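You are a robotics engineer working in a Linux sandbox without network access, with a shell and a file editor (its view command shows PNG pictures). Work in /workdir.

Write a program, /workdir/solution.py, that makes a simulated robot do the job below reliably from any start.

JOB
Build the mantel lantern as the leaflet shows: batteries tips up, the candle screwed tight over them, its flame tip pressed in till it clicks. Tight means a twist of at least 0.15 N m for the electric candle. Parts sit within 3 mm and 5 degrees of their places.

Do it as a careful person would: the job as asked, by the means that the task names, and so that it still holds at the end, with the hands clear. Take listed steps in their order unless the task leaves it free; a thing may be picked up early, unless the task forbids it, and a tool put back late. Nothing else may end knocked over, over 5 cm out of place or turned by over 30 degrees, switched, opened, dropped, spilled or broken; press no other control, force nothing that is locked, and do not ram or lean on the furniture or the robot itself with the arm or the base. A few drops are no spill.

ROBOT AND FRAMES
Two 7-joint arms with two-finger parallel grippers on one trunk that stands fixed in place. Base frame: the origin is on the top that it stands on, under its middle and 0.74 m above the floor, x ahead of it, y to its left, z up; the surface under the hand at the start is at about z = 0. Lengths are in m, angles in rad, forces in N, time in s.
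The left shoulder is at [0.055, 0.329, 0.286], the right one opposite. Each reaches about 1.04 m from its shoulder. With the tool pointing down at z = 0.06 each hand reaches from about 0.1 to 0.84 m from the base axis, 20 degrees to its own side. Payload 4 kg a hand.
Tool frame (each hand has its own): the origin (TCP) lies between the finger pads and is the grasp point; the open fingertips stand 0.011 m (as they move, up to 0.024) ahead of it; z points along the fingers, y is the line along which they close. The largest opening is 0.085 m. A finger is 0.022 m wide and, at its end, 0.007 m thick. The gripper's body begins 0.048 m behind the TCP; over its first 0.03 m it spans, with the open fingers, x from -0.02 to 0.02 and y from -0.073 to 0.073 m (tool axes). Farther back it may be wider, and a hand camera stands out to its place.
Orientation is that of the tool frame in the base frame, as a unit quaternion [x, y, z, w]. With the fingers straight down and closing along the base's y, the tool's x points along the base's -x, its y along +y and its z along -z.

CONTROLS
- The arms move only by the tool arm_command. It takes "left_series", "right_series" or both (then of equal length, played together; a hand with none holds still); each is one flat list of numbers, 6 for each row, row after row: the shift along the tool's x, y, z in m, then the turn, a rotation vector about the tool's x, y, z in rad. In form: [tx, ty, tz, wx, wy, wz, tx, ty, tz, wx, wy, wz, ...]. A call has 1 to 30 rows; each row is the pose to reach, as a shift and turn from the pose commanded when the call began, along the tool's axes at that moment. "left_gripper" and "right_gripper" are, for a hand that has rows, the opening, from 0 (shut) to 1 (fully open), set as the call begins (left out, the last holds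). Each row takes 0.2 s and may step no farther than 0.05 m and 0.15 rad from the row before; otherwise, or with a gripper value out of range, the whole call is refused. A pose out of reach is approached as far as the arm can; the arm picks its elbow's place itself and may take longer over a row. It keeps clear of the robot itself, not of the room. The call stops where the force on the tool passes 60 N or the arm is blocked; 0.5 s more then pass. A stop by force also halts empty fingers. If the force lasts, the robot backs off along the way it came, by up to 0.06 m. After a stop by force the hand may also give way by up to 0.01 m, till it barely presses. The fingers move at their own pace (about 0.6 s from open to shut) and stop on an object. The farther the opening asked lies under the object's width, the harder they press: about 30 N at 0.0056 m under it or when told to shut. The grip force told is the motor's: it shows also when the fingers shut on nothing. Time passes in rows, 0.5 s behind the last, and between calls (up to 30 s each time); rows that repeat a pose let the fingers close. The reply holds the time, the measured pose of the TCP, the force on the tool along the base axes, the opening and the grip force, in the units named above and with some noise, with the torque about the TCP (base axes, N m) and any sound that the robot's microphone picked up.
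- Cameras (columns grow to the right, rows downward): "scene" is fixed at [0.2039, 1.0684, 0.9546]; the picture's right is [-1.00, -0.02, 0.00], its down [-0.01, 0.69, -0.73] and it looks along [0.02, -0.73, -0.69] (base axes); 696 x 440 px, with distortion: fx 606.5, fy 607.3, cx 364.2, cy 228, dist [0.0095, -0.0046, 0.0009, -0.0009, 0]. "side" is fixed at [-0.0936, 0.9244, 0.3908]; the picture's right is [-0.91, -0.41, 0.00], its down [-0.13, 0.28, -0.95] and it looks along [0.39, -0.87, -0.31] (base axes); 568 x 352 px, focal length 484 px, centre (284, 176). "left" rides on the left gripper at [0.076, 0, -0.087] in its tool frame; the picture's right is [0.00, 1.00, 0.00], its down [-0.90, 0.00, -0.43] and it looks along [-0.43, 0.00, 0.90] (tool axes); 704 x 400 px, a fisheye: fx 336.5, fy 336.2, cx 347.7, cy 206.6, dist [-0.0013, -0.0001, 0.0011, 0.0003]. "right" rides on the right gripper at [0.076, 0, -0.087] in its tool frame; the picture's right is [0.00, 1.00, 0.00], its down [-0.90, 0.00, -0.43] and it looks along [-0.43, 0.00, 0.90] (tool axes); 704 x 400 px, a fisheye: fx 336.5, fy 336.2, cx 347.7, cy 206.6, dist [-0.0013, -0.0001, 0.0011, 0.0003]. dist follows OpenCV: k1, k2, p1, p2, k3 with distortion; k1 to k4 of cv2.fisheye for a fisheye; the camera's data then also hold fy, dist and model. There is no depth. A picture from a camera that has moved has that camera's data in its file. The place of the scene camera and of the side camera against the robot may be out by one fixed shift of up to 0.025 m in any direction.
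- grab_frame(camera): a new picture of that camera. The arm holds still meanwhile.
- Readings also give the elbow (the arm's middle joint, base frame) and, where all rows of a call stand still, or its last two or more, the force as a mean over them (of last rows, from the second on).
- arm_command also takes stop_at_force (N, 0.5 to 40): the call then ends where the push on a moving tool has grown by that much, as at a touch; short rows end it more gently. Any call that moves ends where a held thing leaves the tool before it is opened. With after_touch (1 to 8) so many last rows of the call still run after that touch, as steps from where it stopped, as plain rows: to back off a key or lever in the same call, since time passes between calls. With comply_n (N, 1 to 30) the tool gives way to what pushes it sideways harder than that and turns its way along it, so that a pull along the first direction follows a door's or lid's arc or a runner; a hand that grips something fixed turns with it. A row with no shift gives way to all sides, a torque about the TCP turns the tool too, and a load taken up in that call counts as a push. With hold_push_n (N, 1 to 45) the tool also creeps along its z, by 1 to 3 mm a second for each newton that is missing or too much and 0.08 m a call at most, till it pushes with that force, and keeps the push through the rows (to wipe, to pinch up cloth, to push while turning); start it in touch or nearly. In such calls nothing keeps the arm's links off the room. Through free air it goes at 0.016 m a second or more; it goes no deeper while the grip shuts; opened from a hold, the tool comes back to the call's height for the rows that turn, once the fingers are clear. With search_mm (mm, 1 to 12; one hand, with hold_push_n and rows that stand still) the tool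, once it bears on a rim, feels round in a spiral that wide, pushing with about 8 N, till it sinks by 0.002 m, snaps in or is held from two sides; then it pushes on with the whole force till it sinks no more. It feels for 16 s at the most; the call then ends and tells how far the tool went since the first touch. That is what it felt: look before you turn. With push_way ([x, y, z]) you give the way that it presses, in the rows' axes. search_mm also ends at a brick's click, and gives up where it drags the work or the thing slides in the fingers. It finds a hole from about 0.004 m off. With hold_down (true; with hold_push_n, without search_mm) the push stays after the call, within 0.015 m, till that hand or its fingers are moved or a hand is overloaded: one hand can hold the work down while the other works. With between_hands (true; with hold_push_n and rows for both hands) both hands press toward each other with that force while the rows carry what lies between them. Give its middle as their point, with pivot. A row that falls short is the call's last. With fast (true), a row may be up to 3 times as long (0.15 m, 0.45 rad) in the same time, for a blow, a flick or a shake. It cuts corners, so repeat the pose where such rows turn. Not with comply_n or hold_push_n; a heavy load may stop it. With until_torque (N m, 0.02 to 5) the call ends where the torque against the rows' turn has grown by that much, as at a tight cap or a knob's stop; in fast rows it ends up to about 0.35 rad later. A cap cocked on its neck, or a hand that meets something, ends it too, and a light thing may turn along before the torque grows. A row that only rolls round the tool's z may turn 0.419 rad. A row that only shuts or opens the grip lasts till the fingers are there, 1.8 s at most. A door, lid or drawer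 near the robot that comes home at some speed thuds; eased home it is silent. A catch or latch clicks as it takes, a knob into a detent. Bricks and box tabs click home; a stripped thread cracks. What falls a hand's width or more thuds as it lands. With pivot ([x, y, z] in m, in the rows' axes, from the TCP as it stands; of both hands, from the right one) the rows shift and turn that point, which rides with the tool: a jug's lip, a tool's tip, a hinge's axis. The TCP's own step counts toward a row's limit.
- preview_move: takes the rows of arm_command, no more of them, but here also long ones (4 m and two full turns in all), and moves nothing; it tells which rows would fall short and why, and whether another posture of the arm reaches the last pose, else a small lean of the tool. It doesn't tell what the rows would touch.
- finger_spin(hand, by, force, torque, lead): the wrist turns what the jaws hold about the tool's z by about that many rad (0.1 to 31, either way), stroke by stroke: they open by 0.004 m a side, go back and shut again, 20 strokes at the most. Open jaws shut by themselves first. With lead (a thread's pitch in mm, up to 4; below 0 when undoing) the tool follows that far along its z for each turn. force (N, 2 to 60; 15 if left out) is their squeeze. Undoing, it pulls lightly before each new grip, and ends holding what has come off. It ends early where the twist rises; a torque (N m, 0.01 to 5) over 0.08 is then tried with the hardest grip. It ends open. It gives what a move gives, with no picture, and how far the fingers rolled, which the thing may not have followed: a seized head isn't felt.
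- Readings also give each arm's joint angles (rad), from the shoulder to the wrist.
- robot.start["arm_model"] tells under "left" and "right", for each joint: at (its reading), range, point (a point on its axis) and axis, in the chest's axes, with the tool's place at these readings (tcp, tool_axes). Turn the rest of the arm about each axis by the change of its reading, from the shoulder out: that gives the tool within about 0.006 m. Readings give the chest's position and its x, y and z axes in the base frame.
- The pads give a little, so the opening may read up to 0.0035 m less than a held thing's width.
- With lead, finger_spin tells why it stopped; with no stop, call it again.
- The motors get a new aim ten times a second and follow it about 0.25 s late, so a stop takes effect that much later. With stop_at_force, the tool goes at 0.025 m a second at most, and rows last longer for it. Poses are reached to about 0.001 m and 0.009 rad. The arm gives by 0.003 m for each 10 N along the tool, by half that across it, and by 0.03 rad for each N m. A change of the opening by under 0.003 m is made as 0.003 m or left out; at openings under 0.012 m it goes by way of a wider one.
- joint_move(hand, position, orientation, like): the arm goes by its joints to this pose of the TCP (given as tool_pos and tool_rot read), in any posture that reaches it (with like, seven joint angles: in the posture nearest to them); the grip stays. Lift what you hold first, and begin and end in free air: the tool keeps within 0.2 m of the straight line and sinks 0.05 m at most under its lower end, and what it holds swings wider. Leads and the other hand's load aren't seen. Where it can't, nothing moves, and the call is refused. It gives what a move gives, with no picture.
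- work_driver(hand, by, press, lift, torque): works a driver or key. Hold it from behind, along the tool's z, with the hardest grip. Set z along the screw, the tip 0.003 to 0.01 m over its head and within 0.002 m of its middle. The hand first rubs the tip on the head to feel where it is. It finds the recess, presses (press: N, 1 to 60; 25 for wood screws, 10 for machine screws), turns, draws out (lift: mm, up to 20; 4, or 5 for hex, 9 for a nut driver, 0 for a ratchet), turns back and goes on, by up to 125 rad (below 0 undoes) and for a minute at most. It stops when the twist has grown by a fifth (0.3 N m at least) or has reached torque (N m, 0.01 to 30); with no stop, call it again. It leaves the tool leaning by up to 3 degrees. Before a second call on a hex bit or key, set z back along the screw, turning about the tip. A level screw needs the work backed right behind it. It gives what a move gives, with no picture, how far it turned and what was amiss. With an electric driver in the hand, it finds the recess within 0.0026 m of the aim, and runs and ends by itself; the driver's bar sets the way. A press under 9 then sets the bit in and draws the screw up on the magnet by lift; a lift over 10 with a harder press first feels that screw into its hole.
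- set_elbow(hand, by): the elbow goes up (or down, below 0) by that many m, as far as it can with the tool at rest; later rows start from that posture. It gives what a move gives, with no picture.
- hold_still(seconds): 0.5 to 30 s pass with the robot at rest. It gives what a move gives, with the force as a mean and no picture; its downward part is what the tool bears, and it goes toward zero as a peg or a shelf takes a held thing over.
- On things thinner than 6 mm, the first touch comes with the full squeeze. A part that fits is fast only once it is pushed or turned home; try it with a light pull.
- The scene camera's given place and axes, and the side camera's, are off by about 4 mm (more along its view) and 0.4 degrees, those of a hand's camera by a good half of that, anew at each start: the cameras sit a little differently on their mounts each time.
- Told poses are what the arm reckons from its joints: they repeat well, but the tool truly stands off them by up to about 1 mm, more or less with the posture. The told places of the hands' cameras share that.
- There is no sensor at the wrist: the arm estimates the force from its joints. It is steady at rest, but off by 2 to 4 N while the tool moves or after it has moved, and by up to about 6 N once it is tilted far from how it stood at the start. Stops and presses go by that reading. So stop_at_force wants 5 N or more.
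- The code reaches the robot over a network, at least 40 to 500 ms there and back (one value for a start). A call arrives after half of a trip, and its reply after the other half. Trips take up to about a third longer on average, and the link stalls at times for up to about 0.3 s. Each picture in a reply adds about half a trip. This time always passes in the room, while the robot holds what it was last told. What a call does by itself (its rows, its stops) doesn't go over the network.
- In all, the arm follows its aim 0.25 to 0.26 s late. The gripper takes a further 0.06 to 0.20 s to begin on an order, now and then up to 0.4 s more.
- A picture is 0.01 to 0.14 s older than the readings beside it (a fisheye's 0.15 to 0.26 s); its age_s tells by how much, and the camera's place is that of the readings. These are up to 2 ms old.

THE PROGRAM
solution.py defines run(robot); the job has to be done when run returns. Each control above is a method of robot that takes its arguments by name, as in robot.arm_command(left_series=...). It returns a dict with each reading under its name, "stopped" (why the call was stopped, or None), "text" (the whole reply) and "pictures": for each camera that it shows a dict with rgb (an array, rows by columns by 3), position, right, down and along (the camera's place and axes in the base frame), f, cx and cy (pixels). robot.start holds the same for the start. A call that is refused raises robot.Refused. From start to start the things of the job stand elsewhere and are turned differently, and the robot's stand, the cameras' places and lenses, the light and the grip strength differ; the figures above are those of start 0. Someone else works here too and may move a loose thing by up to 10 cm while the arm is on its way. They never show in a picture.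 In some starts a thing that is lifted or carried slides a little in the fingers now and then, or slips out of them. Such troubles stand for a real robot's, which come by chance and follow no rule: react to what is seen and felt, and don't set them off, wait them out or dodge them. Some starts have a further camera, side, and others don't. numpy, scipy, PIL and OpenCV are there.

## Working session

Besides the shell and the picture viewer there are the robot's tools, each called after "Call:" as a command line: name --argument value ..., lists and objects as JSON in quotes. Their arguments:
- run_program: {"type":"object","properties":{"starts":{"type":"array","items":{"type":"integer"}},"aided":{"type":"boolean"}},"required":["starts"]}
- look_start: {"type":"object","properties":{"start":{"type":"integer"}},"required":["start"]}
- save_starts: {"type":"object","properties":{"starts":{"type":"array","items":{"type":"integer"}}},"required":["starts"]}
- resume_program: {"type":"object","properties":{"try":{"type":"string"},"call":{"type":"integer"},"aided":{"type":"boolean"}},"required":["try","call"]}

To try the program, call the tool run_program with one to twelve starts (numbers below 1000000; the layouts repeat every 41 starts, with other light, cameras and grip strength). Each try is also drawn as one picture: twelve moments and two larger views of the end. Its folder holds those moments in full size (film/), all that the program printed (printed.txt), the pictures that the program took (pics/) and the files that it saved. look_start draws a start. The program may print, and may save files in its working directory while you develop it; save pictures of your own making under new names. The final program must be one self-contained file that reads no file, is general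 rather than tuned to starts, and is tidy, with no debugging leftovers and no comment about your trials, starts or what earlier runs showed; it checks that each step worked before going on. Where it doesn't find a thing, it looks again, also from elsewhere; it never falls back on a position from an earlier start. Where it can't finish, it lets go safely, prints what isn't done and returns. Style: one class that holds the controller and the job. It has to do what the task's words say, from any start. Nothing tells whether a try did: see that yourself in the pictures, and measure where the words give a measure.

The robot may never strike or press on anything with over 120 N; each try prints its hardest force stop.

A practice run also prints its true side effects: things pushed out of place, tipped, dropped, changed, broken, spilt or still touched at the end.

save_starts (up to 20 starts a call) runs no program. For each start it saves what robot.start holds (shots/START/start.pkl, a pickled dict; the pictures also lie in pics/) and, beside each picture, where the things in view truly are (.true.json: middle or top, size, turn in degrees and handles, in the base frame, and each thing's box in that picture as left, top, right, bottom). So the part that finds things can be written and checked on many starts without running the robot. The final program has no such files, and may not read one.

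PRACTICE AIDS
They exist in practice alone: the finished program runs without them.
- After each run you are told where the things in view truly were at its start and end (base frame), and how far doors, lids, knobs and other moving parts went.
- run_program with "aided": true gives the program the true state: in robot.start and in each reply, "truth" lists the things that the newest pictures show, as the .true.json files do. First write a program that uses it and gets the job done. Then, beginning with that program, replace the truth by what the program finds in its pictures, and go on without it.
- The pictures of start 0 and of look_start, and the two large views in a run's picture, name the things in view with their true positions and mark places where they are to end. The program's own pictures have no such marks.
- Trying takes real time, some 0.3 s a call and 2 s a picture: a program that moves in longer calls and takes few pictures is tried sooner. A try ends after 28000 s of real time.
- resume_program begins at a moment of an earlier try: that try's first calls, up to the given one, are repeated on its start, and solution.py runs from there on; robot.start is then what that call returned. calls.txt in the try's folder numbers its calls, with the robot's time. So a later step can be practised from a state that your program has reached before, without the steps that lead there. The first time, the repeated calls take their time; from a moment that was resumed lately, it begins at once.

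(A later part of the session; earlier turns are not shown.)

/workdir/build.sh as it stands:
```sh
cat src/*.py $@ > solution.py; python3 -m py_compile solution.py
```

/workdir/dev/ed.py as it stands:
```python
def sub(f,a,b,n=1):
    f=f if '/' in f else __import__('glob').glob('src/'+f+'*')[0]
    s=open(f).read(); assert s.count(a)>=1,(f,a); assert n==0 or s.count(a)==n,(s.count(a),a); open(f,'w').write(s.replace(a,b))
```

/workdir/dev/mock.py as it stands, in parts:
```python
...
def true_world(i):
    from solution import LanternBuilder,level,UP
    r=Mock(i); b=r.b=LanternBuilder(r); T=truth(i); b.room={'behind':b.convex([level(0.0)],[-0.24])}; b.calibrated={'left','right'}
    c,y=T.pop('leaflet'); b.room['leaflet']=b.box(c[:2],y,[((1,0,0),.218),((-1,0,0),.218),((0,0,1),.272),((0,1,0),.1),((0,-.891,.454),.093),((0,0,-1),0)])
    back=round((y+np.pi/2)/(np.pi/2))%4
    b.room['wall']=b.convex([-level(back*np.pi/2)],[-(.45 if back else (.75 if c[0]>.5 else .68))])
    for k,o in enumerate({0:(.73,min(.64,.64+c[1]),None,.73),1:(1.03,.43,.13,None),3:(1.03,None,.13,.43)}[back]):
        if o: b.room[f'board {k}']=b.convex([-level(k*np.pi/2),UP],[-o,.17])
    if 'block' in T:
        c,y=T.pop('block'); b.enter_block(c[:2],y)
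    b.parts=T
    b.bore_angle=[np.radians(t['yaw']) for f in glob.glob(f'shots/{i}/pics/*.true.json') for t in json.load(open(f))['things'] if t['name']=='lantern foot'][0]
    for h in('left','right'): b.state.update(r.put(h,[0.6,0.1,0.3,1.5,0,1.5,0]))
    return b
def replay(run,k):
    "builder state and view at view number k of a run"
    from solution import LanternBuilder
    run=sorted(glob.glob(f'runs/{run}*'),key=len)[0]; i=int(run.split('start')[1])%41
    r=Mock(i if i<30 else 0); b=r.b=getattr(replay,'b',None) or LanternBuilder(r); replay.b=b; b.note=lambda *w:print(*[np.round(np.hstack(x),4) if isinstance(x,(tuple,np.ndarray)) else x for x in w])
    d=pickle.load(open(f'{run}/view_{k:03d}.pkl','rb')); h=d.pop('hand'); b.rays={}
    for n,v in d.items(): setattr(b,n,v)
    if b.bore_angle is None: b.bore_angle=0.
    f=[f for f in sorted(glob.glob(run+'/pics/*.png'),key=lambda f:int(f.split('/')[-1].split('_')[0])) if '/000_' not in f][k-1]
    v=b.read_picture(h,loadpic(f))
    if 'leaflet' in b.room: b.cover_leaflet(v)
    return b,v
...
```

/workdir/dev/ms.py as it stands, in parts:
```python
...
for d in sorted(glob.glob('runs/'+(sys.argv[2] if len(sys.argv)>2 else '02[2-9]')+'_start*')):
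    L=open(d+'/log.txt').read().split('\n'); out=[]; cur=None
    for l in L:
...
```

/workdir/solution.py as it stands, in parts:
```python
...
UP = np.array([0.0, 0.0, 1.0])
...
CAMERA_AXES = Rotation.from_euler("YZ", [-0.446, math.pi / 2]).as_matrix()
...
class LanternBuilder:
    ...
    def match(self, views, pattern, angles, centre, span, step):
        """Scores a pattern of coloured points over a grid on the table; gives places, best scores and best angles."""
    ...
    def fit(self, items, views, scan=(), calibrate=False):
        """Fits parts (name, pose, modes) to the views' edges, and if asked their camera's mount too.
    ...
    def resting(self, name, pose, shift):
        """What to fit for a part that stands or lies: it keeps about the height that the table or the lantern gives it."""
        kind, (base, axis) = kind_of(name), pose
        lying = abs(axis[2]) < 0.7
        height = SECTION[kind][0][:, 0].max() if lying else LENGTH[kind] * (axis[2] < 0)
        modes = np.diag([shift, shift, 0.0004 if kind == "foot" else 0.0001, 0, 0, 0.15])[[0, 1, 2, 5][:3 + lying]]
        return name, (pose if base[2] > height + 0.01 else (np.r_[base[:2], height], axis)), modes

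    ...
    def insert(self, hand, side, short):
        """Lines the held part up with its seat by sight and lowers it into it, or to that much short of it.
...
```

```bash
cd /workdir; python3 - <<'E'
import sys; sys.path.insert(0,'dev')
from ed import sub
sub('50','''        pose = self.fit([self.resting("foot", self.parts["foot"], 0.005)], views, ["foot"], calibrate=True)[0][0]
        strengths''','''        self.fit_mount(hand, views)

    def fit_mount(self, hand, views):
        """Fits the camera's mount, the foot and its bores; how the foot seems to shift as the hand rolls gives a start."""
        seeming = [self.fit([self.resting("foot", self.parts["foot"], 0.005)], [view], ["foot"])[0] for view in views]
        rows = [strength * np.c_[np.eye(2), -view["tool"][1][:2, :2], pose[0][:2]] for view, (pose, strength) in zip(views, seeming)]
        rows = np.vstack(rows)
        place, shift = np.linalg.lstsq(rows[:, :4], rows[:, 4], rcond=None)[0].reshape(2, 2)
        self.mount[hand][:3] += shift @ CAMERA_AXES[:2]
        pose = self.fit([self.resting("foot", (np.r_[place, 0], UP), 0.005)], views, calibrate=True)[0][0]
        strengths''')
E
./build.sh; cat > dev/t18.py <<'E'
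from mock import *
from solution import *
import re,os
for run in sys.argv[1:]:
  for d in sorted(glob.glob(f'runs/{run}*')):
    L=open(d+'/log.txt').read().split('\n'); last=None
    for l in L:
        m=re.match(r'\[\d+\] view (\d+) (\w+)',l)
        if m: last=int(m[1]); h=m[2]
        if 'calibrated' in l:
            V=[]
            for k in range(last-4,last+1): b,v=replay(d.split('/')[1],k); V.append(v)
            print(d[5:],l.split('calibrated')[1][:150]); b.note=lambda *w:print('            ',*[np.round(np.hstack(x),4) if isinstance(x,(tuple,np.ndarray)) else x for x in w[1:]]) if w[0]=='calibrated' else None
            try: b.fit_mount(h,V)
            except Setback as s: print('   SETBACK',s)
E
python3 dev/t18.py 027 2>&1 | tail -n 70 | cut -c1-200
```

```text
027_start41  left [ 0.0017  0.0001  0.005  -0.0009 -0.0004 -0.0007] [0.2318 0.0463 0.0001 0.     0.     1.    ] [0.7096 0.7125 0.6802 0.6736 0.6921]
             left [ 0.0017  0.0001  0.005  -0.0009 -0.0006 -0.0004] [0.2318 0.0463 0.0001 0.     0.     1.    ] [0.7097 0.7126 0.6804 0.6738 0.6924]
027_start41  right [-0.0007 -0.0011  0.0013  0.0025  0.0004  0.0007] [0.2313 0.046  0.     0.     0.     1.    ] [0.7188 0.7155 0.7227 0.7249 0.7304]
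             right [-0.0007 -0.0011  0.0013  0.0024  0.0005  0.0007] [0.2313 0.046  0.     0.     0.     1.    ] [0.7189 0.7155 0.7225 0.725  0.7303]
027_start42  left [-0.0005 -0.0042  0.0015 -0.0056  0.0045  0.0015] [0.4284 0.123  0.0001 0.     0.     1.    ] [0.707  0.684  0.7194 0.7362 0.7298]
             left [-0.0005 -0.0042  0.0015 -0.0056  0.0044  0.0016] [0.4284 0.123  0.0001 0.     0.     1.    ] [0.7069 0.684  0.7196 0.7363 0.7296]
027_start42  right [ 0.0004  0.     -0.0042 -0.0009  0.0034  0.0017] [ 0.4294  0.1212 -0.      0.      0.      1.    ] [0.695  0.6647 0.7347 0.7072 0.6976]
             right [ 0.0005  0.     -0.0042 -0.0009  0.0033  0.002 ] [ 0.4294  0.1212 -0.      0.      0.      1.    ] [0.695  0.6648 0.7348 0.7068 0.6978]
027_start43  left [ 0.0025 -0.0014 -0.0004 -0.0009  0.0031  0.0011] [ 0.3304 -0.1575  0.      0.      0.      1.    ] [0.7134 0.7332 0.7285 0.7216 0.7339]
             left [ 0.0025 -0.0014 -0.0004 -0.0009  0.0027  0.0017] [ 0.3304 -0.1575  0.      0.      0.      1.    ] [0.7134 0.7329 0.7286 0.7216 0.7339]
027_start43  right [ 0.0008 -0.001   0.0044 -0.0047  0.0031  0.0011] [ 0.331  -0.1576  0.0001  0.      0.      1.    ] [0.6863 0.6486 0.6967 0.6919 0.6977]
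             right [ 0.0009 -0.0009  0.0044 -0.0047  0.0029  0.0014] [ 0.331  -0.1576  0.0001  0.      0.      1.    ] [0.6861 0.6482 0.6964 0.6914 0.6977]
027_start44  left [ 0.0001  0.0021  0.0004 -0.0076  0.0042  0.0022] [ 0.4407  0.0172 -0.      0.      0.      1.    ] [0.6591 0.6435 0.649  0.6704 0.6951]
             left [ 0.0002  0.0021  0.0004 -0.0075  0.0041  0.0025] [ 0.4406  0.0172 -0.      0.      0.      1.    ] [0.6591 0.6436 0.6488 0.6706 0.695 ]
027_start44  right [-0.0005 -0.0001  0.0034 -0.005  -0.0006 -0.0002] [0.4415 0.0164 0.     0.     0.     1.    ] [0.6479 0.6508 0.6835 0.7009 0.7071]
             right [-0.0005 -0.0001  0.0034 -0.005  -0.0005 -0.0003] [0.4415 0.0164 0.     0.     0.     1.    ] [0.648  0.6508 0.6833 0.7007 0.7072]
027_start45  left [ 0.0024 -0.0026 -0.003  -0.0003  0.0025  0.0011] [ 0.4489 -0.0133 -0.      0.      0.      1.    ] [0.6683 0.6386 0.7003 0.7182 0.7373]
             left [ 0.0025 -0.0026 -0.003  -0.0003  0.0021  0.0017] [ 0.4489 -0.0133 -0.      0.      0.      1.    ] [0.6682 0.6385 0.7004 0.7185 0.7373]
027_start45  right [-0.0019 -0.002  -0.0008 -0.0053 -0.0039 -0.0017] [ 0.4487 -0.0137  0.      0.      0.      1.    ] [0.682  0.657  0.7168 0.7099 0.7146]
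             right [-0.0019 -0.002  -0.0008 -0.0053 -0.0036 -0.0022] [ 0.4487 -0.0137  0.      0.      0.      1.    ] [0.6818 0.657  0.7169 0.7096 0.7146]
027_start46  left [ 0.0001 -0.0012  0.0003 -0.0044 -0.0022 -0.0012] [ 0.4678 -0.1184  0.      0.      0.      1.    ] [0.6649 0.6642 0.699  0.6303 0.6513]
             left [ 0.0001 -0.0012  0.0003 -0.0044 -0.0021 -0.0013] [ 0.4678 -0.1184  0.      0.      0.      1.    ] [0.6646 0.6641 0.6991 0.6304 0.6514]
027_start46  right [ 0.0004  0.0002  0.0034 -0.005   0.0029  0.0011] [ 0.4674 -0.118   0.0001  0.      0.      1.    ] [0.7109 0.7257 0.7121 0.7165 0.7084]
             right [ 0.0004  0.0002  0.0034 -0.005   0.0027  0.0013] [ 0.4674 -0.118   0.0001  0.      0.      1.    ] [0.711  0.7259 0.7122 0.7167 0.7085]
027_start47  left [ 0.0002  0.0011  0.0019 -0.0035  0.0024  0.0014] [ 0.2585 -0.0378  0.      0.      0.      1.    ] [0.6829 0.6878 0.6779 0.6696 0.6939]
             left [ 0.0003  0.0012  0.0019 -0.0034  0.0023  0.0016] [ 0.2585 -0.0378  0.      0.      0.      1.    ] [0.6827 0.6878 0.6777 0.6697 0.6943]
027_start47  right [-0.0019 -0.0022  0.0028  0.0006  0.0035  0.0015] [ 0.2588 -0.0381  0.0001  0.      0.      1.    ] [0.7279 0.7177 0.7133 0.7049 0.7461]
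             right [-0.0019 -0.0022  0.0028  0.0006  0.0036  0.0014] [ 0.2588 -0.0381  0.0001  0.      0.      1.    ] [0.7278 0.7179 0.7133 0.7053 0.7462]
027_start48  left [ 0.0021  0.0003  0.0003 -0.0024  0.0031  0.0008] [ 0.2805 -0.1341 -0.      0.      0.      1.    ] [0.6895 0.6922 0.505  0.3877 0.4077]
             left [ 0.0042  0.0004  0.0004 -0.003   0.0022  0.001 ] [ 0.2823 -0.1347 -0.      0.      0.      1.    ] [0.69   0.691  0.7041 0.6995 0.679 ]
027_start48  left [ 0.0001 -0.0004 -0.0001 -0.0012  0.0022  0.0008] [ 0.2785 -0.1326  0.      0.      0.      1.    ] [0.6941 0.6837 0.3905 0.3272 0.3519]
             left [ 0.0039  0.0005  0.0004 -0.0029  0.0029  0.0018] [ 0.2823 -0.1347  0.      0.      0.      1.    ] [0.6944 0.6862 0.6959 0.6788 0.6933]
027_start48  left [ 0.0008 -0.0002 -0.0001 -0.0045  0.0025  0.0012] [ 0.2846 -0.1323  0.      0.      0.      1.    ] [0.7227 0.7173 0.3618 0.35   0.3972]
             left [ 0.0039  0.0005  0.0004 -0.0031  0.0028  0.0015] [ 0.2822 -0.1346  0.      0.      0.      1.    ] [0.7245 0.716  0.6494 0.6602 0.6811]
027_start48  left [ 0.0036  0.0001  0.0003 -0.0041  0.004   0.0007] [ 0.2823 -0.1346  0.      0.      0.      1.    ] [0.7016 0.7087 0.6623 0.6622 0.6942]
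             left [ 0.0037  0.0001  0.0003 -0.004   0.0035  0.0015] [ 0.2823 -0.1346  0.      0.      0.      1.    ] [0.7019 0.7086 0.662  0.6627 0.6941]
027_start48  right [ 0.0008 -0.0014 -0.0039 -0.0022  0.0041  0.0014] [ 0.2816 -0.1343 -0.0001  0.      0.      1.    ] [0.7195 0.7041 0.7212 0.7003 0.7196]
             right [ 0.0008 -0.0014 -0.0039 -0.0023  0.004   0.0018] [ 0.2817 -0.1343 -0.0001  0.      0.      1.    ] [0.7194 0.7039 0.7213 0.6999 0.7194]
027_start49  left [-0.0012 -0.0001 -0.0016 -0.0012  0.0028  0.0013] [ 0.4872 -0.0774 -0.      0.      0.      1.    ] [0.6768 0.6773 0.6793 0.6209 0.6567]
             left [-0.0013 -0.0001 -0.0016 -0.0012  0.0028  0.0013] [ 0.4872 -0.0774 -0.      0.      0.      1.    ] [0.6768 0.6773 0.6792 0.6209 0.6566]
027_start49  right [ 0.0003 -0.0008  0.0003 -0.0041  0.0028  0.0021] [ 0.4883 -0.0778  0.      0.      0.      1.    ] [0.7236 0.7375 0.6757 0.7049 0.7211]
             right [ 0.0003 -0.0008  0.0003 -0.0041  0.0027  0.0023] [ 0.4883 -0.0778  0.      0.      0.      1.    ] [0.7234 0.7373 0.6757 0.7049 0.7212]
027_start50  left [-0.0018  0.0003 -0.0024 -0.0049  0.0011  0.0009] [ 0.461  -0.0848 -0.      0.      0.      1.    ] [0.6995 0.7062 0.7081 0.6462 0.6696]
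             left [-0.0019  0.0003 -0.0024 -0.0049  0.0013  0.0007] [ 0.461  -0.0848 -0.      0.      0.      1.    ] [0.6997 0.7064 0.7081 0.6465 0.6699]
027_start50  right [ 0.0009 -0.      0.0005 -0.0038  0.0028  0.0014] [ 0.4608 -0.0838  0.      0.      0.      1.    ] [0.6735 0.7032 0.6376 0.6777 0.6806]
             right [ 0.0009 -0.      0.0005 -0.0038  0.0027  0.0017] [ 0.4608 -0.0838  0.      0.      0.      1.    ] [0.6737 0.7031 0.6376 0.6779 0.6805]
027_start51  left [-0.0007 -0.0002 -0.0003 -0.0038  0.0002  0.0003] [ 0.2619 -0.0648 -0.      0.      0.      1.    ] [0.7285 0.729  0.7121 0.7161 0.7201]
             left [-0.0007 -0.0002 -0.0003 -0.0038  0.0002  0.0001] [ 0.2619 -0.0648 -0.      0.      0.      1.    ] [0.7284 0.7289 0.7122 0.7161 0.7204]
027_start51  right [ 0.0018  0.0017  0.0045 -0.0048  0.0021  0.0006] [ 0.2624 -0.0651  0.0001  0.      0.      1.    ] [0.7235 0.6966 0.7326 0.7274 0.7332]
             right [ 0.0019  0.0017  0.0046 -0.0048  0.0019  0.001 ] [ 0.2624 -0.0651  0.0001  0.      0.      1.    ] [0.7234 0.6966 0.7327 0.7276 0.733 ]
027_start52  left [-0.0008  0.0021  0.0024 -0.0048  0.0024  0.0015] [ 0.4675 -0.0208  0.      0.      0.      1.    ] [0.6908 0.6634 0.6973 0.708  0.7268]
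             left [-0.0008  0.0021  0.0024 -0.0047  0.0024  0.0014] [ 0.4675 -0.0208  0.      0.      0.      1.    ] [0.6905 0.6634 0.6973 0.7084 0.7268]
027_start52  right [ 0.0007 -0.0016 -0.0019  0.0014  0.0037  0.0026] [ 0.4673 -0.0217 -0.      0.      0.      1.    ] [0.6903 0.6734 0.7304 0.7163 0.7246]
             right [ 0.0008 -0.0016 -0.0019  0.0014  0.0035  0.0029] [ 0.4673 -0.0217 -0.      0.      0.      1.    ] [0.6904 0.6738 0.7299 0.716  0.7241]
```

```bash
cd /workdir; cat dev/mev.py | head -40; cat dev/t14.py; (python3 dev/mev.py battery inspect; python3 dev/t14.py battery) 2>/tmp/err | tail -n 40 | cut -c1-180; tail -n 3 /tmp/err; python3 dev/t13.py 2>&1 | head -n 12 | cut -c1-160
```

```text
# collects measure events: python3 dev/mev.py kind  -> v/ev_kind.pkl (views + state)
from mock import *
import solution,copy,os
kind=sys.argv[1]; out=[]
for d in sorted(glob.glob('runs/02[2-9]_start*')+glob.glob('runs/03*_start*')):
    ks=[]; n=0
    for l in open(d+'/log.txt'):
        w=l.split()
        if len(w)<3: continue
        if w[1]=='view': ks.append(int(w[2]))
        elif w[1]==(sys.argv[2] if len(sys.argv)>2 else 'measure'):
            if w[2]==kind: out.append((d[5:],ks[-3:],n)); n+=1
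            ks=[]
        elif w[1] in('measure','plan','grasp','inspect','calibrated','lower','Setback:'):
            ks=[]
            if w[1]=='grasp': n=0
pickle.dump(out,open('v/ev_'+''.join(sys.argv[1:])+'.pkl','wb')); print(len(out),out[:5])
# inspect replay: python3 dev/t14.py kind [filter]
from mock import *
from solution import *
kind=sys.argv[1]
for run,ks,n in pickle.load(open(f'v/ev_{kind}inspect.pkl','rb')):
    if len(sys.argv)>2 and not any(run.endswith(f) for f in sys.argv[2].split(',')): continue
    V=[]
    for k in ks[-2:]: b,v=replay(run,k); V.append(v)
    name=kind if kind!='battery' else 'battery 2' if 'battery 1' in b.seated and b.on_lantern(b.parts.get('battery 2',[None])[0]) else 'battery 1'
    q=list(V); b.look=lambda h:q.pop(0); L=[]; b.note=lambda *w:L.append(w)
    try: r=round((b.inspect(V[-1]['hand'],name)-SEAT[kind][2])*1000,1)
    except Setback as s: r=str(s)
    i=[w for w in L if w[0]=='inspect']
    print(run[1:].replace('_start','/'),ks[-1],*[round(w[1]*1000) for w in L if w[0]=='blue height'],r,*([np.round(i[0][2][:2]*1000,1),round(i[0][4],2),round(i[0][5],2)] if i and kind!='battery' else []),end='; ',flush=True)
99 [('022_start0', [23, 24], 0), ('022_start1', [29, 30], 0), ('022_start1', [37, 38], 0), ('022_start2', [23, 24], 0), ('022_start2', [31, 32], 0)]
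22/0 24 22 -0.2; 22/1 30 20 -0.2; 22/1 38 20 -0.7; 22/2 24 21 -0.5; 22/2 32 20 -0.7; 22/5 24 20 -0.5; 22/5 32 20 -0.3; 22/7 24 20 -0.6; 22/7 32 20 -0.6; 22/8 24 20 -0.4; 22/8 32 21
which bore 0.7280009090153495 0.40690689395414664
103.0 (array([ 0.2154, -0.3374,  0.02  ]), array([0., 0., 1.]))
register foot left [ 0.0004 -0.0008 -0.0001] 0.7121996324554629 246
register foot right [-0.0003  0.0002  0.0003] 0.7121504133710495 130
blue height 0.037000000000000005
inspect battery 2 [ 0.0012 -0.0023  0.0151] [0.0035 0.0035 1.    ] 0.5813438133415529 0.5760442444620884
0.03509569095511618
0.0 [ 0.0003 -0.0004 -0.0035] [0.0102 0.0032 0.9999] 0.66
0.003 [ 0.0007 -0.0008  0.0036] [0.01   0.0074 0.9999] 0.644
0.006 [ 0.0006 -0.0008  0.0046] [0.0098 0.0093 0.9999] 0.644
0.009 [ 0.0006 -0.0007  0.0055] [0.0083 0.0104 0.9999] 0.644
0.012 [ 0.0008 -0.0007  0.012 ] [0.0148 0.     0.9999] 0.613
```

```bash
cd /workdir; python3 dev/t14.py battery 2>/tmp/err | tr ';' '\n' | awk '{ if ($3>22 || $4+0>1 || $4+0<-1.5 || NF>4) print }' | cut -c1-160; tail -n 3 /tmp/err; cat build.sh; grep -n "note(\|dump" src/*.py | cut -c1-170
```

```text
 25/28 67 47 27.0
cat src/*.py $@ > solution.py; python3 -m py_compile solution.py
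src/10_motion.py:23:    def note(self, *words):
src/10_motion.py:27:    def dump(self, view):
src/10_motion.py:33:        pickle.dump(keep, open(f"view_{self.views:03d}.pkl", "wb"))
src/10_motion.py:34:        self.note("view", self.views, view["hand"])
src/10_motion.py:40:            self.note("!!", control, reply.get("heard"), reply.get("stopped"))
src/10_motion.py:312:                self.note("refused", hand, splits, start, end, place[0], place[-1], str(refusal))
src/20_pictures.py:11:        self.dump(view)
src/20_pictures.py:246:        self.note("block", score, place, angle)
src/30_fitting.py:206:        self.note("refit", name, pose, strength, likeness)
src/40_planning.py:139:        self.note("plan", name, plan[0], *([plan[1], plan[2][2], plan[3]] if len(plan) > 1 else []))
src/40_planning.py:232:                self.note("watcher", other, way[k], costs[k], gap[k], unit(way[k] * [1, 1, 0]) @ wished, hindrance[k])
src/50_looking.py:48:                    self.note("gone", name)
src/50_looking.py:111:            self.note("which bore", first, second)
src/50_looking.py:140:        self.note("calibrated", hand, self.mount[hand], pose, np.array(strengths))
src/50_looking.py:147:        self.note("bores", math.degrees(self.bore_angle))
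src/50_looking.py:172:            self.note("register", name, view["hand"], pose[0] - self.parts[name][0], strength, len(self.contour(view, name, *pose)[0]))
src/50_looking.py:203:        self.note("measure", name, (base - before[0]) @ axes, axis @ axes, *(fit[1][1] for fit in fits), under[0], fits[0][0][1])
src/50_looking.py:224:            self.note("blue height", assumed[0][2])
src/50_looking.py:231:        self.note("inspect", name, pose[0] - self.seat_of(name), pose[1], near[1][1], far[1][1])
src/60_handling.py:15:        self.note("grasp", self.pose(hand)[0] - place)
src/60_handling.py:35:        self.note("lower", name, height, self.things()[name][0], reply["stopped"], np.array(self.state[hand + "_force"]))
src/60_handling.py:50:        self.note("put down", name, cost, base, axis)
src/60_handling.py:160:        self.note("spin", reply["fingers rolled"], reply["strokes"], self.pose(hand)[0], self.joints(hand)[6])
src/60_handling.py:180:            self.note("press", past, self.pose(hand)[0] - home, self.state[hand + "_force"], reply.get("heard"))
src/70_job.py:71:                self.note("Setback:", setback)
```

Call:
run_program --starts '[53,54,55,56,57,58,59,60,61,62,63,105]'

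```text
start 53: the program ran to its end; ended at 648 s after 348 calls; force stops 0; side effects: none; picture: runs/028_start53/film.png
truly, at the start (base frame, m): lantern foot middle [0.291, -0.062, 0.025], turned 8.0 degrees; battery middle [0.155, -0.118, 0.025], turned 145.0 degrees; battery middle [0.163, 0.211, 0.025], turned -99.0 degrees; frosted glass chimney middle [0.284, -0.393, 0.068], turned 15.0 degrees; lantern roof middle [0.172, -0.22, 0.025], turned -126.0 degrees; electric candle middle [0.256, 0.346, 0.023], turned 89.0 degrees; flame tip middle [0.249, 0.051, 0.007], turned -162.0 degrees; leaflet middle [0.553, -0.119, 0.133], turned -106.0 degrees; parts block middle [0.279, 0.155, 0.009], turned -84.0 degrees
truly, at the end (base frame, m): lantern foot middle [0.291, -0.062, 0.025], turned 4.0 degrees; battery middle [0.3, -0.061, 0.045], turned 166.0 degrees; battery middle [0.283, -0.063, 0.045], turned -142.0 degrees; frosted glass chimney middle [0.291, -0.063, 0.088], turned 75.0 degrees; lantern roof middle [0.291, -0.063, 0.171], turned -98.0 degrees; electric candle middle [0.291, -0.062, 0.058], turned 44.0 degrees; flame tip middle [0.291, -0.062, 0.107], turned 95.0 degrees; leaflet middle [0.553, -0.119, 0.133], turned -106.0 degrees; parts block middle [0.279, 0.155, 0.009], turned -84.0 degrees
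The lantern is built.

start 54: the program ran to its end; ended at 660 s after 373 calls; force stops 0; side effects: none; picture: runs/028_start54/film.png
truly, at the start (base frame, m): lantern foot middle [0.219, -0.135, 0.025], turned 152.0 degrees; battery middle [0.405, 0.048, 0.025], turned 50.0 degrees; battery middle [0.288, -0.031, 0.025], turned 78.0 degrees; frosted glass chimney middle [0.146, -0.426, 0.068], turned -171.0 degrees; lantern roof middle [0.238, -0.282, 0.025], turned 26.0 degrees; electric candle middle [0.254, 0.195, 0.023], turned -158.0 degrees; flame tip middle [0.3, 0.159, 0.007], turned -134.0 degrees; leaflet middle [0.512, -0.282, 0.133], turned -106.0 degrees; parts block middle [0.24, 0.035, 0.009], turned -90.0 degrees
truly, at the end (base frame, m): lantern foot middle [0.218, -0.135, 0.025], turned 150.0 degrees; battery middle [0.211, -0.131, 0.045], turned 16.0 degrees; battery middle [0.226, -0.14, 0.045], turned 105.0 degrees; frosted glass chimney middle [0.218, -0.136, 0.088], turned -112.0 degrees; lantern roof middle [0.219, -0.137, 0.171], turned 14.0 degrees; electric candle middle [0.218, -0.135, 0.058], turned 16.0 degrees; flame tip middle [0.218, -0.135, 0.107], turned 68.0 degrees; parts block middle [0.24, 0.035, 0.009], turned -90.0 degrees; leaflet middle [0.512, -0.282, 0.133], turned -106.0 degrees
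The lantern is built.

start 55: the program ran to its end; ended at 570 s after 346 calls; force stops 0; side effects: none; picture: runs/028_start55/film.png
truly, at the start (base frame, m): lantern foot middle [0.459, 0.038, 0.025], turned -77.0 degrees; battery middle [0.614, 0.153, 0.025], turned 65.0 degrees; battery middle [0.366, 0.024, 0.025], turned -65.0 degrees; frosted glass chimney middle [0.165, 0.123, 0.068], turned -93.0 degrees; lantern roof middle [0.587, -0.104, 0.025], turned 103.0 degrees; electric candle middle [0.811, 0.028, 0.023], turned -95.0 degrees; flame tip middle [0.707, 0.129, 0.007], turned 116.0 degrees; leaflet middle [0.417, -0.266, 0.133], turned 179.0 degrees; parts block middle [0.635, 0.06, 0.009], turned 180.0 degrees
truly, at the end (base frame, m): lantern foot middle [0.459, 0.038, 0.025], turned -80.0 degrees; battery middle [0.461, 0.029, 0.045], turned 86.0 degrees; battery middle [0.457, 0.046, 0.045], turned -56.0 degrees; frosted glass chimney middle [0.458, 0.037, 0.088], turned -128.0 degrees; lantern roof middle [0.459, 0.038, 0.171], turned 123.0 degrees; electric candle middle [0.459, 0.038, 0.058], turned 109.0 degrees; flame tip middle [0.459, 0.038, 0.107], turned 42.0 degrees; leaflet middle [0.417, -0.266, 0.133], turned 179.0 degrees; parts block middle [0.635, 0.06, 0.009], turned 180.0 degrees
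The lantern is built.

start 56: the program ran to its end; ended at 705 s after 401 calls; force stops 0; side effects: none; picture: runs/028_start56/film.png
truly, at the start (base frame, m): lantern foot middle [0.501, -0.148, 0.025], turned 94.0 degrees; battery middle [0.348, 0.025, 0.025], turned 139.0 degrees; battery middle [0.443, 0.014, 0.025], turned 114.0 degrees; frosted glass chimney middle [0.745, -0.142, 0.068], turned 139.0 degrees; lantern roof middle [0.691, -0.016, 0.025], turned 4.0 degrees; electric candle middle [0.298, -0.185, 0.023], turned 117.0 degrees; flame tip middle [0.313, 0.023, 0.007], turned -139.0 degrees; leaflet middle [0.375, 0.21, 0.133], turned 6.0 degrees; parts block middle [0.265, -0.06, 0.009], turned 0.0 degrees
truly, at the end (base frame, m): lantern foot middle [0.501, -0.147, 0.025], turned 90.0 degrees; battery middle [0.501, -0.156, 0.045], turned 131.0 degrees; battery middle [0.501, -0.139, 0.045], turned 98.0 degrees; frosted glass chimney middle [0.501, -0.148, 0.088], turned 147.0 degrees; lantern roof middle [0.501, -0.148, 0.171], turned -2.0 degrees; electric candle middle [0.501, -0.147, 0.058], turned -91.0 degrees; flame tip middle [0.501, -0.147, 0.107], turned -43.0 degrees; parts block middle [0.265, -0.06, 0.009], turned 0.0 degrees; leaflet middle [0.375, 0.21, 0.133], turned 6.0 degrees
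Setback: the flame is not where it was
The lantern is built.

start 57: the program ran to its end; ended at 756 s after 394 calls; force stops 0; side effects: none; picture: runs/028_start57/film.png
truly, at the start (base frame, m): lantern foot middle [0.485, -0.031, 0.025], turned 3.0 degrees; battery middle [0.146, -0.091, 0.025], turned 171.0 degrees; battery middle [0.394, -0.119, 0.025], turned -138.0 degrees; frosted glass chimney middle [0.719, 0.081, 0.068], turned 117.0 degrees; lantern roof middle [0.627, -0.136, 0.025], turned -173.0 degrees; electric candle middle [0.287, 0.029, 0.023], turned -159.0 degrees; flame tip middle [0.156, -0.019, 0.007], turned -106.0 degrees; leaflet middle [0.521, 0.261, 0.133], turned -4.0 degrees; parts block middle [0.265, -0.06, 0.009], turned 0.0 degrees
truly, at the end (base frame, m): lantern foot middle [0.485, -0.032, 0.025], turned 2.0 degrees; battery middle [0.476, -0.031, 0.045], turned 170.0 degrees; battery middle [0.493, -0.031, 0.045], turned -135.0 degrees; frosted glass chimney middle [0.486, -0.031, 0.088], turned 96.0 degrees; lantern roof middle [0.486, -0.03, 0.171], turned -158.0 degrees; electric candle middle [0.485, -0.032, 0.058], turned -162.0 degrees; flame tip middle [0.485, -0.032, 0.107], turned -78.0 degrees; parts block middle [0.265, -0.06, 0.009], turned 0.0 degrees; leaflet middle [0.521, 0.261, 0.133], turned -4.0 degrees
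The lantern is built.

start 58: the program ran to its end; ended at 853 s after 422 calls; force stops 0; side effects: none; picture: runs/028_start58/film.png
truly, at the start (base frame, m): lantern foot middle [0.478, 0.019, 0.025], turned -105.0 degrees; battery middle [0.392, -0.21, 0.025], turned 107.0 degrees; battery middle [0.112, -0.043, 0.025], turned 21.0 degrees; frosted glass chimney middle [0.605, -0.02, 0.068], turned 28.0 degrees; lantern roof middle [0.68, -0.154, 0.025], turned -113.0 degrees; electric candle middle [0.29, 0.01, 0.023], turned 80.0 degrees; flame tip middle [0.324, -0.06, 0.007], turned -36.0 degrees; leaflet middle [0.524, 0.244, 0.133], turned 9.0 degrees; parts block middle [0.234, -0.054, 0.009], turned -5.0 degrees
truly, at the end (base frame, m): lantern foot middle [0.478, 0.019, 0.025], turned -108.0 degrees; battery middle [0.481, 0.027, 0.045], turned 133.0 degrees; frosted glass chimney middle [0.479, 0.019, 0.088], turned 36.0 degrees; lantern roof middle [0.479, 0.019, 0.171], turned -96.0 degrees; electric candle middle [0.478, 0.019, 0.058], turned -124.0 degrees; flame tip middle [0.478, 0.019, 0.107], turned -172.0 degrees; parts block middle [0.203, -0.051, 0.009], turned -7.0 degrees; leaflet middle [0.524, 0.244, 0.133], turned 9.0 degrees
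Setback: the roof slipped out of the fingers
The lantern is built.

start 59: the program ran to its end; ended at 992 s after 476 calls; force stops 0; side effects: none; picture: runs/028_start59/film.png
truly, at the start (base frame, m): lantern foot middle [0.41, -0.031, 0.025], turned -91.0 degrees; battery middle [0.535, 0.075, 0.025], turned 81.0 degrees; battery middle [0.521, 0.038, 0.025], turned -32.0 degrees; frosted glass chimney middle [0.235, 0.2, 0.068], turned 27.0 degrees; lantern roof middle [0.378, 0.084, 0.025], turned 176.0 degrees; electric candle middle [0.809, -0.016, 0.023], turned -3.0 degrees; flame tip middle [0.554, -0.017, 0.007], turned 85.0 degrees; leaflet middle [0.411, -0.261, 0.133], turned -171.0 degrees; parts block middle [0.635, 0.06, 0.009], turned 180.0 degrees
truly, at the end (base frame, m): lantern foot middle [0.318, -0.039, 0.025], turned -97.0 degrees; battery middle [0.32, -0.031, 0.045], turned -167.0 degrees; battery middle [0.317, -0.047, 0.045], turned -52.0 degrees; frosted glass chimney middle [0.319, -0.039, 0.088], turned -2.0 degrees; lantern roof middle [0.319, -0.038, 0.171], turned 171.0 degrees; electric candle middle [0.318, -0.039, 0.058], turned -106.0 degrees; flame tip middle [0.318, -0.039, 0.107], turned 48.0 degrees; parts block middle [0.636, 0.06, 0.009], turned 180.0 degrees; leaflet middle [0.411, -0.261, 0.133], turned -171.0 degrees
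Setback: the views of the foot do not agree
Setback: the battery 1 slipped out of the fingers
Setback: the battery 2 is not where it was
Setback: the candle slipped out of the fingers
The lantern is built.

start 60: the program ran to its end; ended at 606 s after 375 calls; force stops 0; side effects: none; picture: runs/028_start60/film.png
truly, at the start (base frame, m): lantern foot middle [0.311, -0.135, 0.025], turned -127.0 degrees; battery middle [0.246, 0.022, 0.025], turned 85.0 degrees; battery middle [0.169, 0.163, 0.025], turned -143.0 degrees; frosted glass chimney middle [0.387, -0.31, 0.068], turned -171.0 degrees; lantern roof middle [0.358, 0.141, 0.025], turned -5.0 degrees; electric candle middle [0.211, 0.354, 0.023], turned 146.0 degrees; flame tip middle [0.143, -0.148, 0.007], turned 117.0 degrees; leaflet middle [0.571, -0.154, 0.133], turned -84.0 degrees; parts block middle [0.24, 0.135, 0.009], turned -90.0 degrees
truly, at the end (base frame, m): lantern foot middle [0.311, -0.134, 0.025], turned -130.0 degrees; battery middle [0.305, -0.141, 0.045], turned 38.0 degrees; battery middle [0.316, -0.128, 0.045], turned 175.0 degrees; frosted glass chimney middle [0.311, -0.134, 0.088], turned -139.0 degrees; lantern roof middle [0.311, -0.134, 0.171], turned -25.0 degrees; electric candle middle [0.311, -0.134, 0.058], turned 53.0 degrees; flame tip middle [0.311, -0.134, 0.107], turned 54.0 degrees; leaflet middle [0.571, -0.154, 0.133], turned -84.0 degrees; parts block middle [0.24, 0.135, 0.009], turned -90.0 degrees
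The lantern is built.

start 61: the program ran to its end; ended at 707 s after 368 calls; force stops 0; side effects: none; picture: runs/028_start61/film.png
truly, at the start (base frame, m): lantern foot middle [0.308, -0.161, 0.025], turned -109.0 degrees; battery middle [0.344, -0.065, 0.025], turned 94.0 degrees; battery middle [0.143, -0.149, 0.025], turned -129.0 degrees; frosted glass chimney middle [0.294, -0.41, 0.068], turned 64.0 degrees; lantern roof middle [0.216, -0.3, 0.025], turned -25.0 degrees; electric candle middle [0.146, -0.042, 0.023], turned -2.0 degrees; flame tip middle [0.211, 0.24, 0.007], turned 156.0 degrees; leaflet middle [0.549, -0.195, 0.133], turned -85.0 degrees; parts block middle [0.24, 0.035, 0.009], turned -90.0 degrees
truly, at the end (base frame, m): lantern foot middle [0.309, -0.162, 0.025], turned -111.0 degrees; battery middle [0.311, -0.153, 0.045], turned 84.0 degrees; battery middle [0.305, -0.169, 0.045], turned -71.0 degrees; frosted glass chimney middle [0.309, -0.161, 0.088], turned 120.0 degrees; lantern roof middle [0.309, -0.162, 0.171], turned -45.0 degrees; electric candle middle [0.309, -0.162, 0.058], turned 94.0 degrees; flame tip middle [0.309, -0.162, 0.107], turned 82.0 degrees; parts block middle [0.24, 0.035, 0.009], turned -90.0 degrees; leaflet middle [0.549, -0.195, 0.133], turned -85.0 degrees
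Setback: the battery 1 does not sit in the fingers as it did
The lantern is built.

start 62: the program ran to its end; ended at 642 s after 364 calls; force stops 0; side effects: none; picture: runs/028_start62/film.png
truly, at the start (base frame, m): lantern foot middle [0.565, -0.038, 0.025], turned 89.0 degrees; battery middle [0.656, 0.002, 0.025], turned 73.0 degrees; battery middle [0.578, 0.204, 0.025], turned -80.0 degrees; frosted glass chimney middle [0.454, 0.173, 0.068], turned 148.0 degrees; lantern roof middle [0.385, 0.033, 0.025], turned -144.0 degrees; electric candle middle [0.76, 0.067, 0.023], turned 112.0 degrees; flame tip middle [0.66, -0.042, 0.007], turned 31.0 degrees; leaflet middle [0.511, -0.252, 0.133], turned 170.0 degrees; parts block middle [0.635, 0.06, 0.009], turned 180.0 degrees
truly, at the end (base frame, m): lantern foot middle [0.565, -0.038, 0.025], turned 85.0 degrees; battery middle [0.564, -0.046, 0.045], turned 78.0 degrees; battery middle [0.566, -0.029, 0.045], turned -109.0 degrees; frosted glass chimney middle [0.565, -0.038, 0.088], turned 140.0 degrees; lantern roof middle [0.564, -0.038, 0.171], turned -140.0 degrees; electric candle middle [0.565, -0.038, 0.058], turned 49.0 degrees; flame tip middle [0.565, -0.038, 0.107], turned -166.0 degrees; leaflet middle [0.511, -0.252, 0.133], turned 170.0 degrees; parts block middle [0.635, 0.06, 0.009], turned 180.0 degrees
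Setback: the fingers met something on their way to the chimney
The lantern is built.

start 63: the program ran to its end; ended at 607 s after 357 calls; force stops 0; side effects: none; picture: runs/028_start63/film.png
truly, at the start (base frame, m): lantern foot middle [0.24, -0.094, 0.025], turned 32.0 degrees; battery middle [0.06, 0.145, 0.025], turned -140.0 degrees; battery middle [0.125, -0.054, 0.025], turned -104.0 degrees; frosted glass chimney middle [0.221, -0.365, 0.068], turned 61.0 degrees; lantern roof middle [0.051, -0.169, 0.025], turned -90.0 degrees; electric candle middle [0.323, 0.267, 0.023], turned -107.0 degrees; flame tip middle [0.27, 0.052, 0.007], turned 166.0 degrees; leaflet middle [0.472, -0.199, 0.133], turned -82.0 degrees
truly, at the end (base frame, m): lantern foot middle [0.24, -0.094, 0.025], turned 27.0 degrees; battery middle [0.232, -0.098, 0.045], turned -74.0 degrees; frosted glass chimney middle [0.24, -0.095, 0.088], turned 102.0 degrees; lantern roof middle [0.24, -0.096, 0.171], turned -74.0 degrees; electric candle middle [0.24, -0.094, 0.058], turned 47.0 degrees; flame tip middle [0.24, -0.094, 0.107], turned -71.0 degrees; leaflet middle [0.472, -0.199, 0.133], turned -82.0 degrees; parts block middle [0.19, 0.085, 0.009], turned -90.0 degrees
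The lantern is built.

start 105: the program ran to its end; ended at 617 s after 378 calls; force stops 0; side effects: none; picture: runs/028_start105/film.png
truly, at the start (base frame, m): lantern foot middle [0.425, -0.066, 0.025], turned 68.0 degrees; battery middle [0.142, -0.023, 0.025], turned -109.0 degrees; battery middle [0.357, -0.267, 0.025], turned 23.0 degrees; frosted glass chimney middle [0.551, 0.039, 0.068], turned -161.0 degrees; lantern roof middle [0.608, -0.07, 0.025], turned -147.0 degrees; electric candle middle [0.24, 0.052, 0.023], turned 48.0 degrees; flame tip middle [0.122, -0.118, 0.007], turned -55.0 degrees; leaflet middle [0.539, 0.238, 0.133], turned 13.0 degrees; parts block middle [0.265, -0.06, 0.009], turned 0.0 degrees
truly, at the end (base frame, m): lantern foot middle [0.425, -0.066, 0.025], turned 65.0 degrees; battery middle [0.421, -0.074, 0.045], turned -24.0 degrees; battery middle [0.429, -0.058, 0.045], turned 51.0 degrees; frosted glass chimney middle [0.426, -0.066, 0.088], turned -164.0 degrees; lantern roof middle [0.426, -0.066, 0.171], turned -139.0 degrees; electric candle middle [0.425, -0.066, 0.058], turned -133.0 degrees; flame tip middle [0.425, -0.066, 0.107], turned 172.0 degrees; parts block middle [0.265, -0.06, 0.009], turned 0.0 degrees; leaflet middle [0.539, 0.238, 0.133], turned 13.0 degrees
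The lantern is built.
```

```bash
cd /workdir; cp solution.py dev/good_028.py; grep -n -B12 -A12 "Setback" runs/028_start62/log.txt | cut -c1-190; echo; grep -n -B8 -A10 "Setback" runs/028_start61/log.txt | cut -c1-190
```

```text
160-[489] press 0.007 [ 0.0014  0.0003 -0.0003] [-2.1, -3.4, 17.1] snap
161-[491] view 55 left
162-[492] view 56 right
163-[492] register candle left [-0.0018 -0.0002 -0.    ] 0.7241 115
164-[492] register candle right [ 0.0003 -0.0001 -0.    ] 0.8486 94
165-[492] inspect flame [ 0.0002  0.0001 -0.0005] [0.0007 0.0026 1.    ] 0.7695 0.7692
166-[492] plan chimney 0.4406 left [ 0.  0. -1.] [-0.809  -0.5878  0.    ]
167-[505] view 57 left
168-[505] refit chimney [ 0.453   0.172  -0.0001  0.      0.      1.    ] 0.5056 0.792
169-[509] view 58 left
170-[509] refit chimney [ 0.4527  0.1718 -0.      0.      0.      1.    ] 0.4669 0.8336
171-[512] grasp [-0.     -0.0001  0.0182]
172:[512] Setback: the fingers met something on their way to the chimney
173-[514] plan chimney 0.3296 left [ 0.  0. -1.] [-0.5   -0.866  0.   ]
174-[519] view 59 left
175-[519] refit chimney [ 0.4533  0.1717 -0.      0.      0.      1.    ] 0.4892 0.7713
176-[522] view 60 left
177-[522] refit chimney [ 0.453   0.1713 -0.      0.      0.      1.    ] 0.425 0.7887
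178-[525] grasp [-0.      0.0001 -0.0004]
179-[543] watcher right [-0.2669  0.0715  0.2028] 2.6882 0.1242 0.9205 0.0
180-[544] view 61 right
181-[545] view 62 left
182-[545] register foot right [ 0.0021 -0.0009 -0.0002] 0.6599 151
183-[545] register foot left [-0.0002 -0.0014 -0.0001] 0.5853 142
184-[545] measure chimney [-0.0014 -0.0002  0.0009] [ 0.0132  0.     -0.9999] 0.4837 0.4834 0.4816 [ 0.5643 -0.0384  0.    ] 0.6265

39-[136] refit battery 1 [ 0.3435 -0.0661  0.      0.      0.      1.    ] 0.5559 0.7696
40-[140] grasp [-0.0005 -0.0004 -0.0004]
41-[158] watcher right [ 0.1498 -0.1498  0.1421] 2.1493 0.0932 -0.9659 0.0
42-[159] view 19 right
43-[161] view 20 left
44-[161] register foot right [-0.0016  0.002  -0.0002] 0.6742 241
45-[161] register foot left [0.0006 0.0003 0.0001] 0.6532 251
46-[161] measure battery 1 [ 0.0001 -0.      0.0081] [-0.0084 -0.0005 -1.    ] 0.5116 0.7091 0.7089 [ 0.3081 -0.1621  0.0001] 0.6645
47:[161] Setback: the battery 1 does not sit in the fingers as it did
48-[169] watcher right [ 0.1498 -0.1498  0.1421] 2.1296 0.0931 -0.9659 0.0
49-[170] view 21 right
50-[172] view 22 left
51-[172] register foot right [-0.002   0.0019 -0.0003] 0.6724 241
52-[172] register foot left [ 0.0003 -0.     -0.    ] 0.6701 251
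53-[172] measure battery 1 [ 0. -0. -0.] [-0.0075 -0.0007 -1.    ] 0.6946 0.6939 0.6947 [ 0.3082 -0.162   0.    ] 0.6726
54-[178] lower battery 1 0.0535 [ 0.3114 -0.1542  0.0527] None [-1.2  0.2  0.9]
55-[179] view 23 right
56-[181] view 24 left
57-[181] register foot right [-0.0019  0.0017 -0.0001] 0.6525 235
```

```bash
cd /workdir; grep -v "register\|refit" runs/028_start59/log.txt | grep -n -B7 -A7 "Setback" | cut -c1-190 | head -90; grep -n -B6 -A8 "Setback" runs/028_start56/log.txt | cut -c1-190
```

```text
11-[74] gone foot
12-[74] view 9 left
13-[79] gone foot
14-[79] view 10 left
15-[83] gone foot
16-[83] view 11 left
17-[83] calibrated left [-0.0006 -0.0023  0.0057 -0.0039  0.0011 -0.0001] [ 0.4088 -0.0298  0.0001  0.      0.      1.    ] [0.7157 0.146  0.1387 0.1449 0.1624]
18:[83] Setback: the views of the foot do not agree
19-[95] gone foot
20-[95] view 12 left
21-[101] gone foot
22-[101] view 13 left
23-[107] gone foot
24-[107] view 14 left
25-[107] block 0.6361 [ 0.332 -0.012] 2.9845
--
38-[172] calibrated right [ 0.0016 -0.001   0.0003 -0.0023  0.0031  0.0023] [ 0.3165 -0.039   0.      0.      0.      1.    ] [0.6962 0.6913 0.7387 0.7154 0.7019]
39-[172] bores 89.0
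40-[172] plan battery 1 2.0812 left [ 0.  0. -1.] [-0.309  -0.9511  0.    ]
41-[187] view 25 left
42-[190] view 26 left
43-[196] grasp [-0.0001 -0.0004 -0.0001]
44-[199] !! arm_command None stopped in row 3 (left hand): the held thing left the tool; the commanded pose is now the measured one
45:[199] Setback: the battery 1 slipped out of the fingers
46-[208] view 27 left
47-[214] view 28 left
48-[220] view 29 left
49-[220] block 0.9464 [0.638 0.064] 3.1678
50-[220] plan battery 1 inf
51-[220] plan battery 1 inf
52-[220] plan battery 1 10.3465 left [0. 1. 0.] [-0. -0. -1.]
--
71-[334] lower battery 1 0.026 [ 0.3177 -0.032   0.0252] None [ 1.4  0.2 -0.1]
72-[339] view 38 right
73-[342] view 39 left
74-[342] blue height 0.021
75-[342] inspect battery 1 [ 0.0003  0.     -0.0002] [ 0.0022 -0.0009  1.    ] 0.7257 0.7256
76-[342] plan battery 2 2.0528 right [ 0.  0. -1.] [1. 0. 0.]
77-[355] view 40 right
78:[355] Setback: the battery 2 is not where it was
79-[355] plan battery 2 7.2507 left [ 0.9613  0.     -0.2756] [-0.  0. -1.]
80-[368] view 41 left
81-[375] view 42 left
82-[382] grasp [-0.0003 -0.0014 -0.0003]
83-[402] watcher right [ 0.2669 -0.0715  0.1693] 2.2032 0.111 -0.9998 0.0
84-[403] view 43 right
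85-[405] view 44 left
--
106-[484] blue height 0.022
107-[484] inspect battery 2 [ 0.0005  0.0003 -0.0004] [-0.0035  0.0068  1.    ] 0.7506 0.7491
108-[484] plan candle 0.8642 left [ 0.8192  0.     -0.5736] [ 0.  0. -1.]
109-[503] view 55 left
110-[507] view 56 left
111-[516] grasp [0.0009 0.0005 0.0004]
112-[520] !! arm_command None stopped in row 3 (left hand): the held thing left the tool; the commanded pose is now the measured one
113:[520] Setback: the candle slipped out of the fingers
114-[532] view 57 right
115-[538] view 58 right
116-[544] view 59 right
117-[544] block 0.8198 [0.638 0.062] 3.1678
118-[544] plan candle 1.0518 right [ 0.8192  0.     -0.5736] [ 0.0229  0.1547 -0.9877]
119-[564] view 60 right
120-[568] view 61 right
135-[411] refit flame [ 0.2987  0.0405  0.0072  0.6027 -0.798   0.    ] 0.7789 1.01
136-[414] gone flame
137-[414] view 48 right
138-[414] refit flame [ 0.2981  0.0395  0.0072  0.622  -0.783   0.    ] 0.1044 0.0466
139-[414] refit flame [ 0.3251  0.0036  0.0072 -0.593   0.8052  0.    ] 0.0794 0.0466
140-[414] refit flame [ 0.3449  0.0599  0.0072  0.8052 -0.593   0.    ] 0.7756 0.8043
141:[414] Setback: the flame is not where it was
142-[414] plan flame 2.7364 right [ 0.9848  0.     -0.1736] [-0. -0. -1.]
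143-[419] view 49 right
144-[419] refit flame [ 0.3454  0.0604  0.0072  0.8106 -0.5856  0.    ] 0.7764 1.01
145-[422] view 50 right
146-[422] refit flame [ 0.3455  0.0602  0.0072  0.8106 -0.5857  0.    ] 0.764 1.01
147-[430] grasp [ 0.0004  0.0004 -0.0019]
148-[450] watcher left [0.1382 0.2393 0.1838] 2.073 0.1209 -0.9994 0.0
149-[451] view 51 left
```

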